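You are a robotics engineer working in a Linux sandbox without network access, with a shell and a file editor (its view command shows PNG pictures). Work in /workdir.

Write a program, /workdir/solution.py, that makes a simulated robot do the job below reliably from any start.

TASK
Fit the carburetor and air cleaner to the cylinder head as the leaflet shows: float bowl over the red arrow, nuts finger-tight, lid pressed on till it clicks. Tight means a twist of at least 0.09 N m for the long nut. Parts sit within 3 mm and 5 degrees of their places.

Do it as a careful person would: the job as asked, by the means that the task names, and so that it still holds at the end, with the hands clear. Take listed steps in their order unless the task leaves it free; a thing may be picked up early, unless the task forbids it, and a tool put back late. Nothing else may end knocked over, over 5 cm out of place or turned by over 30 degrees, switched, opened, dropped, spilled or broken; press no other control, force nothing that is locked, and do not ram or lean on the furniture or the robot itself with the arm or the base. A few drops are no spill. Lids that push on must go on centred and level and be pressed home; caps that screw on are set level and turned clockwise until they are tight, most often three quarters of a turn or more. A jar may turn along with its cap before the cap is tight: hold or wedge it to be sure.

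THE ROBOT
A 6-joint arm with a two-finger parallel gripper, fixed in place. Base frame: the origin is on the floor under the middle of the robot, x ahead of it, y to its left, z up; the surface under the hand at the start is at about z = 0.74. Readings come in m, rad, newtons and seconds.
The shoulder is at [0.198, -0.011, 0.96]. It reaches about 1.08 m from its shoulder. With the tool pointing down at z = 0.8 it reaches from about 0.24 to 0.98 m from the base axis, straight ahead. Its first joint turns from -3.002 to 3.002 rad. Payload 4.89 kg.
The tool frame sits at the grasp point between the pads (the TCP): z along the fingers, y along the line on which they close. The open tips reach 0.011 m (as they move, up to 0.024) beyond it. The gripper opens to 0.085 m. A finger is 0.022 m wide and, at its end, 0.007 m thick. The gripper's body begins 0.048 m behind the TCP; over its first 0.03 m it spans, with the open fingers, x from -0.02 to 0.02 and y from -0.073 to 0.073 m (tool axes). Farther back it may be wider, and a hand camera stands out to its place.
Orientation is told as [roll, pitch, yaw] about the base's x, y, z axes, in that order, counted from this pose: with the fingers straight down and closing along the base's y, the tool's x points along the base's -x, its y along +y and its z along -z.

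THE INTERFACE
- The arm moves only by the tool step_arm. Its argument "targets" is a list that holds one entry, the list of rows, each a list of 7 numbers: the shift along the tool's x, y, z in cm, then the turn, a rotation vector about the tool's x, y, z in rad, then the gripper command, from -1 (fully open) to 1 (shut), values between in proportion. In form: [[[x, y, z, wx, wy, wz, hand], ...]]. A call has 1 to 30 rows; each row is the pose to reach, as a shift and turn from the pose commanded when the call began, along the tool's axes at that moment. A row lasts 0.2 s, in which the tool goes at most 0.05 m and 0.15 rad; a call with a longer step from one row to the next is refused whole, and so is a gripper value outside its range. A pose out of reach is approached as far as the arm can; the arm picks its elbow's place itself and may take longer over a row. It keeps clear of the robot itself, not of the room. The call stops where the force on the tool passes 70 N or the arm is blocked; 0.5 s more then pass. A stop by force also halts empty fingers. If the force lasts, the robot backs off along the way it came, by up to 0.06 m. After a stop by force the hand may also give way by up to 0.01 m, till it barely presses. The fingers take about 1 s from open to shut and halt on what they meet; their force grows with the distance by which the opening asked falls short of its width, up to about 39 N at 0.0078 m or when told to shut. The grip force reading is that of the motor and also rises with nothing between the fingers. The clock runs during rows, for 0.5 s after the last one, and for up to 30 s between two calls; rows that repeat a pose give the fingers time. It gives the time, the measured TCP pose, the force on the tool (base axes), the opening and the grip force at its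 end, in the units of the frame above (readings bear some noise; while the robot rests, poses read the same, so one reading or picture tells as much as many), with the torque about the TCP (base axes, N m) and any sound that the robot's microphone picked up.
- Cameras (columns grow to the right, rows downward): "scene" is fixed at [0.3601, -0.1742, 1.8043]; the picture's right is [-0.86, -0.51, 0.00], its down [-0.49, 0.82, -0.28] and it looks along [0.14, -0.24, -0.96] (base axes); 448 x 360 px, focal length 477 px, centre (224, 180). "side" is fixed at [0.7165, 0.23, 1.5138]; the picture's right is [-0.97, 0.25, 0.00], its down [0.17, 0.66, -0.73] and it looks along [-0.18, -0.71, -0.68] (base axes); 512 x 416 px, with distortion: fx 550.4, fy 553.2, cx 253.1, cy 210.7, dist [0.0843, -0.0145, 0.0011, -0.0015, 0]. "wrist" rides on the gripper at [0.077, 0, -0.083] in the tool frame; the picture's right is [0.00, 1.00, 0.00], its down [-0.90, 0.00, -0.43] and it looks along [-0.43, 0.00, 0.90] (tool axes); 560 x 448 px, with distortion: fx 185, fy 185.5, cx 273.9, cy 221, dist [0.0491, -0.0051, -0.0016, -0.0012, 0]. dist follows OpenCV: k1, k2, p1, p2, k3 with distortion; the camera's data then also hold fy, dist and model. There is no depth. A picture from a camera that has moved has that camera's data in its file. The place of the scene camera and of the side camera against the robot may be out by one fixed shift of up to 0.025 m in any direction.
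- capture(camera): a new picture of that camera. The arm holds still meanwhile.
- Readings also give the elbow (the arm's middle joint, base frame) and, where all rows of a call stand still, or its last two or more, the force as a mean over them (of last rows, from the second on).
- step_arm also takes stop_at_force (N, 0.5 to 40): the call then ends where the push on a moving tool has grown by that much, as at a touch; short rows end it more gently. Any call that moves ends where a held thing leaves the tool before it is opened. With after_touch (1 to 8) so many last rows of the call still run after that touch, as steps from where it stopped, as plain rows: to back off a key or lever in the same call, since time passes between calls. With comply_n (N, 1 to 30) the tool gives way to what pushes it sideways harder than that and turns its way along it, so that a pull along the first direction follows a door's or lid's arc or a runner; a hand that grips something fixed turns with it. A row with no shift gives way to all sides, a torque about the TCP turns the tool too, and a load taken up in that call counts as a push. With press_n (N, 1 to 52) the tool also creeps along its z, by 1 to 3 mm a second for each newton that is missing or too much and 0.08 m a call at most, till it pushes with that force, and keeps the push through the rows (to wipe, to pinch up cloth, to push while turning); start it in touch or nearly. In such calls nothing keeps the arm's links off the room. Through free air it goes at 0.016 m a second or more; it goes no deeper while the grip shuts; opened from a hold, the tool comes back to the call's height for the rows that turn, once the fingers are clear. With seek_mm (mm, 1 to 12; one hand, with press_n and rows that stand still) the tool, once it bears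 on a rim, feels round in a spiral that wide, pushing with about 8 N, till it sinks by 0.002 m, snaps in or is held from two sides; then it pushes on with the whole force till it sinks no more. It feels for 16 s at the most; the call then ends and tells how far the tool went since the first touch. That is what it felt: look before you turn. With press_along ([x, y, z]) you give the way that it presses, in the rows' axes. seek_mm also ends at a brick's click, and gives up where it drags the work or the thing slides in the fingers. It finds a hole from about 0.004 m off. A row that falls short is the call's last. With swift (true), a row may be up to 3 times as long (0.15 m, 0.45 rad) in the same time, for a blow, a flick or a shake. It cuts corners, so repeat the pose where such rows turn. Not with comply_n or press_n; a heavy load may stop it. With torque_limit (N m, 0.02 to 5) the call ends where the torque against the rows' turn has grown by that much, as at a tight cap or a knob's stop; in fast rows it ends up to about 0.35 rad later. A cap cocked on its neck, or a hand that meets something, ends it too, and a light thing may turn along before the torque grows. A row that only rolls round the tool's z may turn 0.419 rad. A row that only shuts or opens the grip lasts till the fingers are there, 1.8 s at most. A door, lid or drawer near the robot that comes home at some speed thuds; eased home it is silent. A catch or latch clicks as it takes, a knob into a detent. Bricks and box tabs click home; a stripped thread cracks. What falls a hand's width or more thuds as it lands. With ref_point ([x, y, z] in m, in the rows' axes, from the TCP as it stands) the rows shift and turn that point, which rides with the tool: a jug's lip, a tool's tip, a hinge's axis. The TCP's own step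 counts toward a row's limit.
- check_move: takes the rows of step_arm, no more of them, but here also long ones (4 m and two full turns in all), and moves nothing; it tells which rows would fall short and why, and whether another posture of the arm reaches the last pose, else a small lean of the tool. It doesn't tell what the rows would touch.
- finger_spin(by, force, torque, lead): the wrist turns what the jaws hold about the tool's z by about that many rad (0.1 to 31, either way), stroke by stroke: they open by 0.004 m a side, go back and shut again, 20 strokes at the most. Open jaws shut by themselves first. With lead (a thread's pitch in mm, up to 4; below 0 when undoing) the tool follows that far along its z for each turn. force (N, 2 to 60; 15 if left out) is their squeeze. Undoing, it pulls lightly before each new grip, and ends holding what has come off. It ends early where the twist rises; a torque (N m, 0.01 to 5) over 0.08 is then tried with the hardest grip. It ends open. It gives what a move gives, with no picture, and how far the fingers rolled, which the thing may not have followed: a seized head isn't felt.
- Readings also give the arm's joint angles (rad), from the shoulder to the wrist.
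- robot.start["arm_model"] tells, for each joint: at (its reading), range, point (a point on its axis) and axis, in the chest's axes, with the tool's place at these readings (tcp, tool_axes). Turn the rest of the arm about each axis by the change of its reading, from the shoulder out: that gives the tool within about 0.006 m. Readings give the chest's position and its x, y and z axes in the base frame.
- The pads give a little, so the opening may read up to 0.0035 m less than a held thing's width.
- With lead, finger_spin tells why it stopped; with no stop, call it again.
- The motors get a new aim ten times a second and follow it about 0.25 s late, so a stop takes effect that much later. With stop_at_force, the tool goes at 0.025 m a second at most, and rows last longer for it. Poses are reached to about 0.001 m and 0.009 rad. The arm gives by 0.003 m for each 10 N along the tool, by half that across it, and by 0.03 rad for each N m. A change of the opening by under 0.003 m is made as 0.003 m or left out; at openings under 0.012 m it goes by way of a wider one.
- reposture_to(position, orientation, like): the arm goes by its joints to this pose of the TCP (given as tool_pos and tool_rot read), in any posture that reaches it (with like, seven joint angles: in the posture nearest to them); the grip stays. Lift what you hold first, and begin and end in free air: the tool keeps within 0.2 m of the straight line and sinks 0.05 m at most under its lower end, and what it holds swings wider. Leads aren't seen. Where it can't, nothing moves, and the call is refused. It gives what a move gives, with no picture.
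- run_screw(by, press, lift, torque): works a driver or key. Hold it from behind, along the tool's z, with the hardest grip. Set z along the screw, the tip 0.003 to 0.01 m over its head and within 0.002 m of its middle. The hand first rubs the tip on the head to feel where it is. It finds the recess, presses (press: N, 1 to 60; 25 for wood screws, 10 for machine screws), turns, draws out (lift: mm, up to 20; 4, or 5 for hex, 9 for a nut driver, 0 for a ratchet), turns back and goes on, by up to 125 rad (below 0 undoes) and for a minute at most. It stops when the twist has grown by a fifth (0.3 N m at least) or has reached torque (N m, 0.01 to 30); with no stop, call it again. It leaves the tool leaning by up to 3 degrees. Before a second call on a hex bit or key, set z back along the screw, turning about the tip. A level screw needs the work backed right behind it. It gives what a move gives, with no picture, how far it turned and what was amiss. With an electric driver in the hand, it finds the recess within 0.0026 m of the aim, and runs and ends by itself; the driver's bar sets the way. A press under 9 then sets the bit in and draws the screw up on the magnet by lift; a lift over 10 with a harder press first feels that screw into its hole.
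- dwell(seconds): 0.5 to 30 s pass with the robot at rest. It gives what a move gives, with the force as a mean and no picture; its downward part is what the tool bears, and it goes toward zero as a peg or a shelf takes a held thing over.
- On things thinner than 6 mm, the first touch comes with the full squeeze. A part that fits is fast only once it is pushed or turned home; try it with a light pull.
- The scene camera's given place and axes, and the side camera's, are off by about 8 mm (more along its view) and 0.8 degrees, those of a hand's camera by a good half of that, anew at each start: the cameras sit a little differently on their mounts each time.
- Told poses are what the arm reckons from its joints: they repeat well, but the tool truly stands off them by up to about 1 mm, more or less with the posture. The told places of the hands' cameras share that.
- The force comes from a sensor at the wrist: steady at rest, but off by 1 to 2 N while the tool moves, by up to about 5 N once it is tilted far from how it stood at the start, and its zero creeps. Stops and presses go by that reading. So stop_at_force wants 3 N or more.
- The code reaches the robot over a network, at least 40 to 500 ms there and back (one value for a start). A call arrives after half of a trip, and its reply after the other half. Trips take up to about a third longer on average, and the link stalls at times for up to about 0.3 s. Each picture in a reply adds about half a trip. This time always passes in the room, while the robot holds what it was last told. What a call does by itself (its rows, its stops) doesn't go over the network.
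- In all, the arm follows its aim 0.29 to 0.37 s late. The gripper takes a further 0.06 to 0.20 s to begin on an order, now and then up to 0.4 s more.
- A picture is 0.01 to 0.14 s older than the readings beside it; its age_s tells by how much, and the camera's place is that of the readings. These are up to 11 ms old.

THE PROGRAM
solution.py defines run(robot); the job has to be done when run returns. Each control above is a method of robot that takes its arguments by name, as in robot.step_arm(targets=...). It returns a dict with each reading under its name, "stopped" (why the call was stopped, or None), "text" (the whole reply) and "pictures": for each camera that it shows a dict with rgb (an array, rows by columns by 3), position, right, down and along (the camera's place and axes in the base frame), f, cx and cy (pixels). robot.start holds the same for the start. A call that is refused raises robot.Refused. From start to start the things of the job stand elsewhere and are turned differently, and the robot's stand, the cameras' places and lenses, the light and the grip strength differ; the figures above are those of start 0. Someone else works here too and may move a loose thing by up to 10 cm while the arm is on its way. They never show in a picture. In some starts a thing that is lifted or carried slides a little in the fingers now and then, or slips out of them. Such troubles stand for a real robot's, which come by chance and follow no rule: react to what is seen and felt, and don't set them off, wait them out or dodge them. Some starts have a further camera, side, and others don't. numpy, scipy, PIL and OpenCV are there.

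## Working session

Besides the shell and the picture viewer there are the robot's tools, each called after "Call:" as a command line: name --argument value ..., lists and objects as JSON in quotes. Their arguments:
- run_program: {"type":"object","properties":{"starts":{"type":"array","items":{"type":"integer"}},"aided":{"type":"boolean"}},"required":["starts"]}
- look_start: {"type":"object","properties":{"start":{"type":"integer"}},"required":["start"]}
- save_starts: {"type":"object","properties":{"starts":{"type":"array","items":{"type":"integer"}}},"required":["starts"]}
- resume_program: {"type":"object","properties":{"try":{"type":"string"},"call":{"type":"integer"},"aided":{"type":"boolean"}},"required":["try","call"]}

Start 0 reads:
time_s: 0.0
tool_pos: [0.1507, -0.5662, 1.0626]
tool_rot: [0.0, 0.0, 0.0]
contact_force: [0.0, 0.0, 0.0]
ft_torque: [0.0, 0.0, 0.0]
grip_width: 0.0851
finger_force: 0.0
joint angles: [-1.648, 0.171, 0.0, 1.588, 1.761, 1.571, -1.648]
elbow: [0.061, -0.073, 1.3791]
chest position: [0.0001, -0.0, 0.96]
chest axes: [[1.0, 0.0, 0.0], [0.0, 1.0, 0.0], [0.0, 0.0, 1.0]]
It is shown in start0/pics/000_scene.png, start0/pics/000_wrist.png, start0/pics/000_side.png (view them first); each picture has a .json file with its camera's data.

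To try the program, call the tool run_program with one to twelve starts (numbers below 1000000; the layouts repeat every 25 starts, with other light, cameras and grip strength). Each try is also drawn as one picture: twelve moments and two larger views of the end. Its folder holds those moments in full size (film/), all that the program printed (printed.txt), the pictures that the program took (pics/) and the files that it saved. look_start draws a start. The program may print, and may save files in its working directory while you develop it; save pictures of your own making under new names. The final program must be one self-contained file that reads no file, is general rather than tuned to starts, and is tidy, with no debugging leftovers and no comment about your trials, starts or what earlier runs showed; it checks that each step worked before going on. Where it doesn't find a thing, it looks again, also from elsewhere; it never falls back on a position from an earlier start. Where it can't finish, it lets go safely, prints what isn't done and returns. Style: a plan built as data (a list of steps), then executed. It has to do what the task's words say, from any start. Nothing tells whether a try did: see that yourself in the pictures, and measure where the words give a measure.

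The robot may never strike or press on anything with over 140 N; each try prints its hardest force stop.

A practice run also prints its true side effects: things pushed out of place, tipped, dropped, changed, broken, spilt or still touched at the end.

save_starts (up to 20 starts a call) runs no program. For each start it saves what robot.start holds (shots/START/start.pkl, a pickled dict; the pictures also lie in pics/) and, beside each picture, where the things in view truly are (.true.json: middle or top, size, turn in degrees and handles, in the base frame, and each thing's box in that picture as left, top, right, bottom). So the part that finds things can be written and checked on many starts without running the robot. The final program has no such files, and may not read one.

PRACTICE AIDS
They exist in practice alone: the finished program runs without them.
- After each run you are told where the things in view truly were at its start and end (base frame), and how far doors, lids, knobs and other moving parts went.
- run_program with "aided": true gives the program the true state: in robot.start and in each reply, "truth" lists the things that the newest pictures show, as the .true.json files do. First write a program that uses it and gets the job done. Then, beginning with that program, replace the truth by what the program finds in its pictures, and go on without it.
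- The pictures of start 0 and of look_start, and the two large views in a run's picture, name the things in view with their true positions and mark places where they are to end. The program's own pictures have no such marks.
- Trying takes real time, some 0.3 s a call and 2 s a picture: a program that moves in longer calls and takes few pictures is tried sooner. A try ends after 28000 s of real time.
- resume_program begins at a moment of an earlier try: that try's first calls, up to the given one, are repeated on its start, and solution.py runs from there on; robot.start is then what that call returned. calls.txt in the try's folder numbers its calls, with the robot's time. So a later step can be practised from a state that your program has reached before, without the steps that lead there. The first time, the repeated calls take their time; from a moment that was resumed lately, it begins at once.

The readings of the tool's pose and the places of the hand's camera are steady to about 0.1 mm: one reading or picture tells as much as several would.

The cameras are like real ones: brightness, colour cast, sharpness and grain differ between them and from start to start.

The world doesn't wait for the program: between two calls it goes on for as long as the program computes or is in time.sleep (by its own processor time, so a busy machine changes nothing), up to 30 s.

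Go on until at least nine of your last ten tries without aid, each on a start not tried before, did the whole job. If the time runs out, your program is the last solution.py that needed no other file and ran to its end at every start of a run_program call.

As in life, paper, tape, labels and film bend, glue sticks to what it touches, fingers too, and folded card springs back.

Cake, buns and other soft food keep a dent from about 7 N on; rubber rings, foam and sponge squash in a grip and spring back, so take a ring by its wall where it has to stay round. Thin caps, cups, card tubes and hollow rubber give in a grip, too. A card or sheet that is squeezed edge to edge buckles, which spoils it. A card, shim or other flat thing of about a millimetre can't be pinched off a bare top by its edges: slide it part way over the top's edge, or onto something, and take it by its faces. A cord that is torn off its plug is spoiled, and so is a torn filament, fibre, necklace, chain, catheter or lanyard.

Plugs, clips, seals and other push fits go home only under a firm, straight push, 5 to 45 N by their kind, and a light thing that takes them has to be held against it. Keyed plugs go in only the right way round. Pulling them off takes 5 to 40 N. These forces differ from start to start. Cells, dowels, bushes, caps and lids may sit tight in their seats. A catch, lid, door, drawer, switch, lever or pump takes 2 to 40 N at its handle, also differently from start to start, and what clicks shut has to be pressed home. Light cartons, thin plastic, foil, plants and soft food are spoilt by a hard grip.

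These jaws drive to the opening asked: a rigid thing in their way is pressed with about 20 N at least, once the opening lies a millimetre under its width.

```bash
cd /workdir; ls -laR . | head -50; cat start0/pics/*.json; nproc; free -g; python3 -c "import cv2, scipy, numpy; print(cv2.__version__, scipy.__version__, numpy.__version__)"; pip list 2>/dev/null
```

```text
.:
total 16
drwxr-xr-x  4 agent agent 4096 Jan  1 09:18 .
drwxr-xr-x 22 root  root  4096 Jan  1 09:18 ..
drwxr-xr-x  2 agent agent 4096 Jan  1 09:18 pics
drwxr-xr-x  3 agent agent 4096 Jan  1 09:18 start0

./pics:
total 8
drwxr-xr-x 2 agent agent 4096 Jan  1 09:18 .
drwxr-xr-x 4 agent agent 4096 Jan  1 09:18 ..

./start0:
total 12
drwxr-xr-x 3 agent agent 4096 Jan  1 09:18 .
drwxr-xr-x 4 agent agent 4096 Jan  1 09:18 ..
drwxr-xr-x 2 agent agent 4096 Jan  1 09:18 pics

./start0/pics:
total 1004
drwxr-xr-x 2 agent agent   4096 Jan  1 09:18 .
drwxr-xr-x 3 agent agent   4096 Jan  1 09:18 ..
-rw-r--r-- 1 agent agent    199 Jan  1  1970 000_scene.json
-rw-r--r-- 1 agent agent 278876 Jan  1  1970 000_scene.png
-rw-r--r-- 1 agent agent    273 Jan  1  1970 000_side.json
-rw-r--r-- 1 agent agent 341760 Jan  1  1970 000_side.png
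-rw-r--r-- 1 agent agent    276 Jan  1  1970 000_wrist.json
-rw-r--r-- 1 agent agent 379175 Jan  1  1970 000_wrist.png
{"position": [0.3601, -0.1742, 1.8043], "right": [-0.8582, -0.5134, 0.0], "down": [-0.4931, 0.8243, -0.278], "along": [0.1427, -0.2386, -0.9606], "f": 476.8, "cx": 224.0, "cy": 180.0, "age_s": 0.109}{"position": [0.7165, 0.23, 1.5138], "right": [-0.9689, 0.2474, 0.0], "down": [0.1687, 0.6606, -0.7315], "along": [-0.181, -0.7088, -0.6818], "f": 550.4, "cx": 253.1, "cy": 210.7, "fy": 553.2, "dist": [0.0843, -0.0145, 0.0011, -0.0015, 0], "model": "radial", "age_s": 0.09}{"position": [0.0748, -0.5665, 1.1455], "right": [-0.0009, 1.0, 0.0007], "down": [0.9026, 0.0006, 0.4306], "along": [0.4306, 0.0011, -0.9026], "f": 185.0, "cx": 273.9, "cy": 221.0, "fy": 185.5, "dist": [0.0491, -0.0051, -0.0016, -0.0012, 0], "model": "radial", "age_s": 0.107}2
               total        used        free      shared  buff/cache   available
Mem:               3           0           3           0           0           3
Swap:              0           0           0
4.12.0 1.16.1 2.3.5
```

View /workdir/start0/pics/000_scene.png

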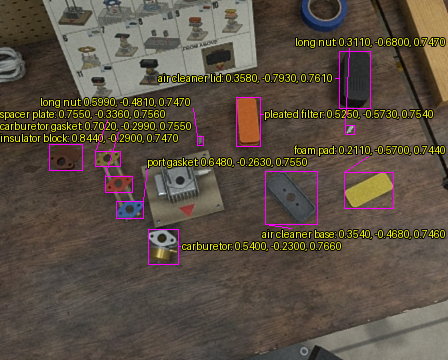

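View /workdir/start0/pics/000_wrist.png

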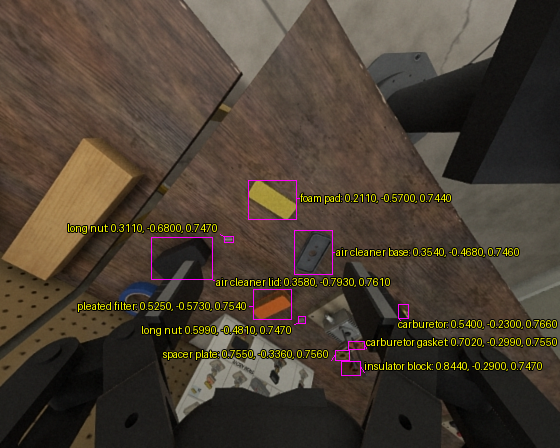

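View /workdir/start0/pics/000_side.png

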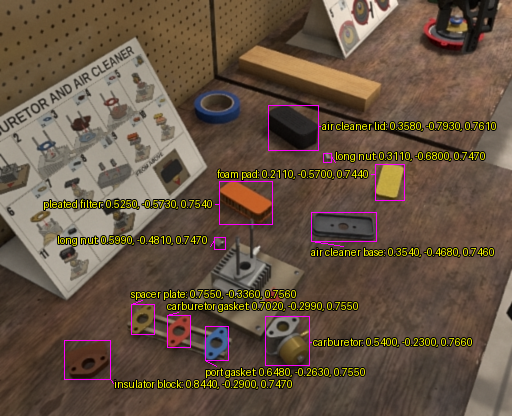

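Call:
save_starts --starts '[0,1,2,3,4,5,6,7,8,9,10,11,12]'

```text
shots/0: start.pkl, pics/000_scene.true.json, pics/000_wrist.true.json, pics/000_side.true.json
shots/1: start.pkl, pics/000_scene.true.json, pics/000_wrist.true.json, pics/000_side.true.json
shots/2: start.pkl, pics/000_scene.true.json, pics/000_wrist.true.json, pics/000_side.true.json
shots/3: start.pkl, pics/000_scene.true.json, pics/000_wrist.true.json, pics/000_side.true.json
shots/4: start.pkl, pics/000_scene.true.json, pics/000_wrist.true.json, pics/000_side.true.json
shots/5: start.pkl, pics/000_scene.true.json, pics/000_wrist.true.json, pics/000_side.true.json
shots/6: start.pkl, pics/000_scene.true.json, pics/000_wrist.true.json, pics/000_side.true.json
shots/7: start.pkl, pics/000_scene.true.json, pics/000_wrist.true.json, pics/000_side.true.json
shots/8: start.pkl, pics/000_scene.true.json, pics/000_wrist.true.json, pics/000_side.true.json
shots/9: start.pkl, pics/000_scene.true.json, pics/000_wrist.true.json, pics/000_side.true.json
shots/10: start.pkl, pics/000_scene.true.json, pics/000_wrist.true.json, pics/000_side.true.json
shots/11: start.pkl, pics/000_scene.true.json, pics/000_wrist.true.json, pics/000_side.true.json
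shots/12: start.pkl, pics/000_scene.true.json, pics/000_wrist.true.json, pics/000_side.true.json
```

Call:
look_start --start 1

```text
time_s: 0.0
tool_pos: [0.297, 0.3444, 1.1033]
tool_rot: [0.0, 0.0, 0.0]
contact_force: [0.0, 0.0, 0.0]
ft_torque: [0.0, 0.0, 0.0]
grip_width: 0.0852
finger_force: 0.0
joint angles: [0.642, -0.225, 0.0, 1.871, 1.646, 1.571, 0.642]
elbow: [-0.02, -0.051, 1.3739]
chest position: [-0.0001, -0.0001, 0.96]
chest axes: [[1.0, -0.0004, 0.0], [0.0004, 1.0, 0.0], [0.0, 0.0, 1.0]]
pictures: runs/002_start1/pics/000_scene.png, runs/002_start1/pics/000_wrist.png, runs/002_start1/pics/000_side.png
```

Call:
save_starts --starts '[13,14,15,16,17,18,19,20,21,22,23,24]'

```text
shots/13: start.pkl, pics/000_scene.true.json, pics/000_wrist.true.json, pics/000_side.true.json
shots/14: start.pkl, pics/000_scene.true.json, pics/000_wrist.true.json, pics/000_side.true.json
shots/15: start.pkl, pics/000_scene.true.json, pics/000_wrist.true.json, pics/000_side.true.json
shots/16: start.pkl, pics/000_scene.true.json, pics/000_wrist.true.json, pics/000_side.true.json
shots/17: start.pkl, pics/000_scene.true.json, pics/000_wrist.true.json, pics/000_side.true.json
shots/18: start.pkl, pics/000_scene.true.json, pics/000_wrist.true.json, pics/000_side.true.json
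shots/19: start.pkl, pics/000_scene.true.json, pics/000_wrist.true.json, pics/000_side.true.json
shots/20: start.pkl, pics/000_scene.true.json, pics/000_wrist.true.json, pics/000_side.true.json
shots/21: start.pkl, pics/000_scene.true.json, pics/000_wrist.true.json, pics/000_side.true.json
shots/22: start.pkl, pics/000_scene.true.json, pics/000_wrist.true.json, pics/000_side.true.json
shots/23: start.pkl, pics/000_scene.true.json, pics/000_wrist.true.json, pics/000_side.true.json
shots/24: start.pkl, pics/000_scene.true.json, pics/000_wrist.true.json, pics/000_side.true.json
```

```bash
cd /workdir; ls shots/0 shots/0/pics; python3 -c "
import json,pickle
for c in ['scene','wrist','side']:
    d=json.load(open(f'shots/0/pics/000_{c}.true.json'))
    print(c)
    if isinstance(d,list):
        for t in d: print(t)
    else: print(d)
    break
s=pickle.load(open('shots/0/start.pkl','rb'))
for k,v in s.items():
    if k!='pictures': print(k,':',v)
for k,v in s['pictures'].items(): print(k,{a:(b if a!='rgb' else b.shape) for a,b in v.items()})
"
```

```text
shots/0:
pics
start.pkl

shots/0/pics:
000_scene.json
000_scene.png
000_scene.true.json
000_side.json
000_side.png
000_side.true.json
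000_wrist.json
000_wrist.png
000_wrist.true.json
scene
{'time_s': 0.0, 'things': [{'name': 'port gasket', 'centre': [0.648, -0.263, 0.755], 'size': [0.061, 0.035, 0.002], 'yaw': -125.0, 'tilt': 0, 'foot_top_z': [0.754, 0.755], 'box': [116, 201, 143, 218]}, {'name': 'insulator block', 'centre': [0.844, -0.29, 0.747], 'size': [0.06, 0.057, 0.014], 'yaw': -170.0, 'tilt': 0, 'foot_top_z': [0.74, 0.754], 'box': [49, 144, 82, 170]}, {'name': 'carburetor gasket', 'centre': [0.702, -0.299, 0.755], 'size': [0.061, 0.035, 0.002], 'yaw': -125.0, 'tilt': 0, 'foot_top_z': [0.754, 0.755], 'box': [105, 176, 132, 192]}, {'name': 'carburetor', 'centre': [0.54, -0.23, 0.766], 'size': [0.064, 0.075, 0.052], 'yaw': -161.0, 'tilt': 0, 'foot_top_z': [0.74, 0.792], 'box': [148, 229, 178, 264]}, {'name': 'spacer plate', 'centre': [0.755, -0.336, 0.756], 'size': [0.059, 0.033, 0.004], 'yaw': -125.0, 'tilt': 0, 'foot_top_z': [0.754, 0.758], 'box': [95, 151, 120, 166]}, {'name': 'air cleaner base', 'centre': [0.354, -0.468, 0.746], 'size': [0.124, 0.06, 0.012], 'yaw': -21.0, 'tilt': 0, 'foot_top_z': [0.74, 0.752], 'box': [265, 171, 317, 224]}, {'name': 'pleated filter', 'centre': [0.525, -0.573, 0.754], 'size': [0.109, 0.045, 0.028], 'yaw': -55.0, 'tilt': 0, 'foot_top_z': [0.74, 0.768], 'box': [236, 97, 260, 146]}, {'name': 'foam pad', 'centre': [0.211, -0.57, 0.744], 'size': [0.108, 0.044, 0.009], 'yaw': 56.0, 'tilt': 0, 'foot_top_z': [0.74, 0.749], 'box': [344, 172, 393, 208]}, {'name': 'long nut', 'centre': [0.599, -0.481, 0.747], 'size': [0.014, 0.014, 0.018], 'yaw': -63.0, 'tilt': 93, 'foot_top_z': [0.739, 0.754], 'box': [197, 136, 203, 145]}, {'name': 'long nut', 'centre': [0.311, -0.68, 0.747], 'size': [0.014, 0.014, 0.018], 'yaw': 88.0, 'tilt': 93, 'foot_top_z': [0.739, 0.754], 'box': [345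, 125, 354, 134]}, {'name': 'air cleaner lid', 'centre': [0.358, -0.793, 0.761], 'size': [0.124, 0.06, 0.043], 'yaw': 115.0, 'tilt': 0, 'foot_top_z': [0.74, 0.783], 'box': [339, 51, 370, 108]}]}
stopped : None
text : time_s: 0.0
tool_pos: [0.1507, -0.5662, 1.0626]
tool_rot: [0.0, 0.0, 0.0]
contact_force: [0.0, 0.0, 0.0]
ft_torque: [0.0, 0.0, 0.0]
grip_width: 0.0851
finger_force: 0.0
joint angles: [-1.648, 0.171, 0.0, 1.588, 1.761, 1.571, -1.648]
elbow: [0.061, -0.073, 1.3791]
chest position: [0.0001, -0.0, 0.96]
chest axes: [[1.0, 0.0, 0.0], [0.0, 1.0, 0.0], [0.0, 0.0, 1.0]]
time_s : 0.0
tool_pos : [0.1507, -0.5662, 1.0626]
tool_rot : [0.0, 0.0, 0.0]
contact_force : [0.0, 0.0, 0.0]
ft_torque : [0.0, 0.0, 0.0]
grip_width : 0.0851
finger_force : 0.0
joint angles : [-1.648, 0.171, 0.0, 1.588, 1.761, 1.571, -1.648]
elbow : [0.061, -0.073, 1.3791]
chest position : [0.0001, -0.0, 0.96]
chest axes : [[1.0, 0.0, 0.0], [0.0, 1.0, 0.0], [0.0, 0.0, 1.0]]
arm_model : {'at': [-1.64759, 0.17174, 0.0, 1.58912, 1.76016, 1.57097, -1.64742], 'range': [[-2.96706, 2.96706], [-1.65806, 1.95477], [0.0, 0.0], [0.03491, 2.86234], [-1.15192, 4.76475], [-2.96706, 2.96706], [-3.05433, 3.05433]], 'point': [[0.06, 0.0, 0.0], [0.1976, -0.0106, 0.0], [0.1976, -0.0106, 0.0], [0.0614, -0.073, 0.4187], [0.0319, -0.4568, 0.3447], [0.1585, -0.4665, 0.3447], [0.1509, -0.5661, 0.2446]], 'axis': [[0.0, 0.0, 1.0], [0.9971, -0.0766, 0.0], [0.0, 0.0, 0.0], [0.9971, -0.0766, 0.0], [-0.9971, 0.0766, 0.0], [0.0766, 0.9971, 0.0006], [-0.0002, 0.0007, -1.0]], 'slides': [False, False, False, False, False, False, False], 'tcp': [0.1508, -0.5661, 0.1026], 'tool_axes': [[-1.0, 0.0002, 0.0002], [0.0002, 1.0, 0.0007], [-0.0002, 0.0007, -1.0]]}
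scene {'position': array([ 0.3601, -0.1742,  1.8043]), 'right': array([-0.8582, -0.5134,  0.    ]), 'down': array([-0.4931,  0.8243, -0.278 ]), 'along': array([ 0.1427, -0.2386, -0.9606]), 'f': 476.8, 'cx': 224.0, 'cy': 180.0, 'age_s': 0.109, 'rgb': (360, 448, 3)}
wrist {'position': array([ 0.0748, -0.5665,  1.1455]), 'right': array([-9.e-04,  1.e+00,  7.e-04]), 'down': array([9.026e-01, 6.000e-04, 4.306e-01]), 'along': array([ 0.4306,  0.0011, -0.9026]), 'f': 185.0, 'cx': 273.9, 'cy': 221.0, 'fy': 185.5, 'dist': array([ 0.0491, -0.0051, -0.0016, -0.0012,  0.    ]), 'model': 'radial', 'age_s': 0.107, 'rgb': (448, 560, 3)}
side {'position': array([0.7165, 0.23  , 1.5138]), 'right': array([-0.9689,  0.2474,  0.    ]), 'down': array([ 0.1687,  0.6606, -0.7315]), 'along': array([-0.181 , -0.7088, -0.6818]), 'f': 550.4, 'cx': 253.1, 'cy': 210.7, 'fy': 553.2, 'dist': array([ 0.0843, -0.0145,  0.0011, -0.0015,  0.    ]), 'model': 'radial', 'age_s': 0.09, 'rgb': (416, 512, 3)}
```

View /workdir/runs/002_start1/pics/000_scene.png

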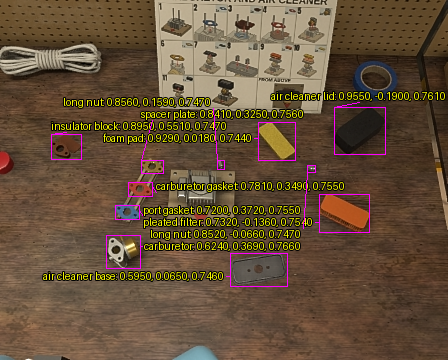

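View /workdir/runs/002_start1/pics/000_side.png

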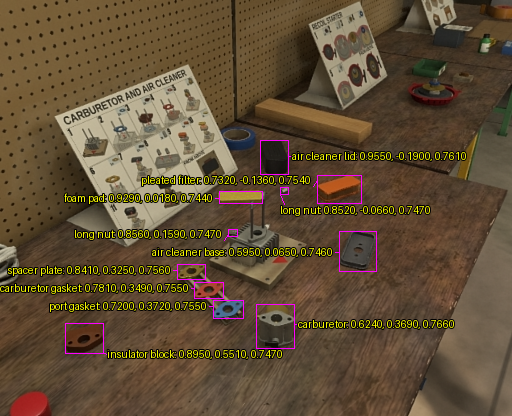

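```bash
cd /workdir; mkdir -p dev v; cat > dev/mont.py <<'E'
import pickle,numpy as np,cv2,sys
for part,rng in enumerate([range(0,12),range(12,25)]):
    ims=[]
    for s in rng:
        d=pickle.load(open(f'shots/{s}/start.pkl','rb'))
        im=d['pictures']['scene']['rgb'].copy()
        print(s,im.shape,list(d['pictures']),d['tool_pos'],d['tool_rot'],d['pictures']['wrist']['rgb'].shape,d['pictures']['wrist']['f'],np.round(d['pictures']['scene']['position'],2),d['pictures']['scene']['f'], d['chest position'])
        im=cv2.resize(im,(448,360))
        cv2.putText(im,str(s),(5,25),0,0.9,(0,255,0),2)
        ims.append(im)
    while len(ims)%4: ims.append(ims[0]*0)
    M=np.vstack([np.hstack(ims[i:i+4]) for i in range(0,len(ims),4)])
    cv2.imwrite(f'v/m{part}.png',M[...,::-1])
E
python3 dev/mont.py
```

```text
0 (360, 448, 3) ['scene', 'wrist', 'side'] [0.1507, -0.5662, 1.0626] [0.0, 0.0, 0.0] (448, 560, 3) 185.0 [ 0.36 -0.17  1.8 ] 476.8 [0.0001, -0.0, 0.96]
1 (360, 448, 3) ['scene', 'wrist', 'side'] [0.297, 0.3444, 1.1033] [0.0, 0.0, 0.0] (448, 560, 3) 185.0 [0.29 0.14 1.84] 494.5 [-0.0001, -0.0001, 0.96]
2 (360, 448, 3) ['scene', 'wrist', 'side'] [0.5781, 0.0482, 1.1197] [0.0, 0.0, 0.0] (448, 560, 3) 185.0 [0.58 0.25 2.23] 471.3 [0.0001, -0.0001, 0.96]
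3 (360, 448, 3) ['scene', 'wrist', 'side'] [0.5448, -0.2189, 1.1068] [0.0, 0.0, 0.0] (448, 560, 3) 185.0 [ 0.31 -0.42  1.85] 340.2 [0.0001, 0.0, 0.96]
4 (360, 448, 3) ['scene', 'wrist', 'side'] [0.4123, 0.4654, 1.1018] [0.0, 0.0, 0.0] (448, 560, 3) 185.0 [ 0.31 -0.15  1.85] 421.9 [0.0, -0.0, 0.96]
5 (360, 448, 3) ['scene', 'wrist', 'side'] [0.5231, 0.2013, 1.0796] [0.0, 0.0, -0.001] (448, 560, 3) 185.0 [0.38 0.5  1.84] 378.2 [0.0001, -0.0001, 0.96]
6 (360, 448, 3) ['scene', 'wrist', 'side'] [0.4618, 0.4155, 1.0739] [0.0, 0.0, -0.002] (448, 560, 3) 185.0 [0.53 0.29 1.82] 470.4 [0.0001, -0.0002, 0.9602]
7 (360, 448, 3) ['scene', 'wrist', 'side'] [0.6121, -0.0572, 1.0478] [0.0, 0.0, 0.0] (448, 560, 3) 185.0 [ 0.33 -0.3   1.85] 474.4 [-0.0, -0.0, 0.96]
8 (360, 448, 3) ['scene', 'wrist', 'side'] [0.5472, 0.3169, 1.0988] [0.002, 0.0, 0.0] (448, 560, 3) 185.0 [0.77 0.15 1.83] 483.5 [-0.0, -0.0, 0.96]
9 (360, 448, 3) ['scene', 'wrist', 'side'] [0.2002, -0.467, 1.072] [0.0, 0.0, 0.0] (448, 560, 3) 185.0 [ 0.37 -0.27  1.79] 458.2 [-0.0001, -0.0001, 0.96]
10 (360, 448, 3) ['scene', 'wrist', 'side'] [0.4932, -0.3286, 1.0599] [0.0, 0.0, 0.0] (448, 560, 3) 185.0 [ 0.35 -0.3   1.81] 428.9 [-0.0, 0.0001, 0.9599]
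11 (360, 448, 3) ['scene', 'wrist', 'side'] [0.2498, 0.5355, 1.0942] [0.0, 0.0, 0.0] (448, 560, 3) 185.0 [0.44 0.23 1.84] 494.5 [-0.0001, 0.0, 0.9601]
12 (360, 448, 3) ['scene', 'wrist', 'side'] [0.4397, -0.1925, 1.1218] [0.0, 0.002, 0.0] (448, 560, 3) 185.0 [ 0.33 -0.16  1.8 ] 451.5 [0.0, 0.0001, 0.96]
13 (360, 448, 3) ['scene', 'wrist', 'side'] [0.4084, -0.4217, 1.0501] [0.002, 0.0, 0.0] (448, 560, 3) 185.0 [ 0.54 -0.    1.69] 401.9 [0.0001, 0.0, 0.9602]
14 (360, 448, 3) ['scene', 'wrist', 'side'] [0.474, 0.1999, 1.0774] [0.0, 0.0, 0.0] (448, 560, 3) 185.0 [0.39 0.1  1.71] 407.3 [0.0002, -0.0, 0.9599]
15 (360, 448, 3) ['scene', 'wrist', 'side'] [0.309, -0.3497, 1.1198] [-0.002, 0.0, 0.0] (448, 560, 3) 185.0 [ 0.53 -0.22  1.76] 424.5 [0.0001, 0.0002, 0.96]
16 (360, 448, 3) ['scene', 'wrist', 'side'] [0.5499, 0.2842, 1.0745] [0.0, -0.004, 0.0] (448, 560, 3) 185.0 [0.63 0.25 1.85] 437.3 [0.0, -0.0001, 0.96]
17 (360, 448, 3) ['scene', 'wrist', 'side'] [0.273, -0.4895, 1.1529] [0.0, 0.0, 0.0] (448, 560, 3) 185.0 [ 0.48 -0.37  1.84] 456.0 [0.0001, -0.0002, 0.9601]
18 (360, 448, 3) ['scene', 'wrist', 'side'] [0.5144, 0.336, 1.145] [0.0, -0.002, -0.002] (448, 560, 3) 185.0 [ 0.33 -0.06  1.79] 357.8 [-0.0001, -0.0001, 0.9599]
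19 (360, 448, 3) ['scene', 'wrist', 'side'] [0.6223, 0.1566, 1.0878] [0.0, 0.0, 0.0] (448, 560, 3) 185.0 [ 0.63 -0.1   1.85] 414.8 [0.0, 0.0, 0.9599]
20 (360, 448, 3) ['scene', 'wrist', 'side'] [0.2478, -0.3959, 1.1115] [0.0, 0.0, 0.0] (448, 560, 3) 185.0 [ 0.43 -0.29  1.92] 484.1 [0.0, 0.0001, 0.9601]
21 (360, 448, 3) ['scene', 'wrist', 'side'] [0.5602, 0.0225, 1.1508] [0.002, 0.002, 0.0] (448, 560, 3) 185.0 [ 0.32 -0.43  1.8 ] 449.4 [0.0001, -0.0, 0.9599]
22 (360, 448, 3) ['scene', 'wrist', 'side'] [0.5596, -0.0329, 1.1439] [0.0, 0.0, 0.0] (448, 560, 3) 185.0 [ 0.24 -0.33  1.83] 432.8 [-0.0001, 0.0, 0.9599]
23 (360, 448, 3) ['scene', 'wrist', 'side'] [0.5033, -0.2413, 1.0851] [-0.002, 0.002, 0.0] (448, 560, 3) 185.0 [ 0.43 -0.25  1.9 ] 449.3 [-0.0001, -0.0, 0.9601]
24 (360, 448, 3) ['scene', 'wrist', 'side'] [0.4655, 0.2388, 1.051] [0.0, 0.0, 0.0] (448, 560, 3) 185.0 [ 0.37 -0.28  1.85] 395.2 [0.0002, -0.0, 0.9602]
```

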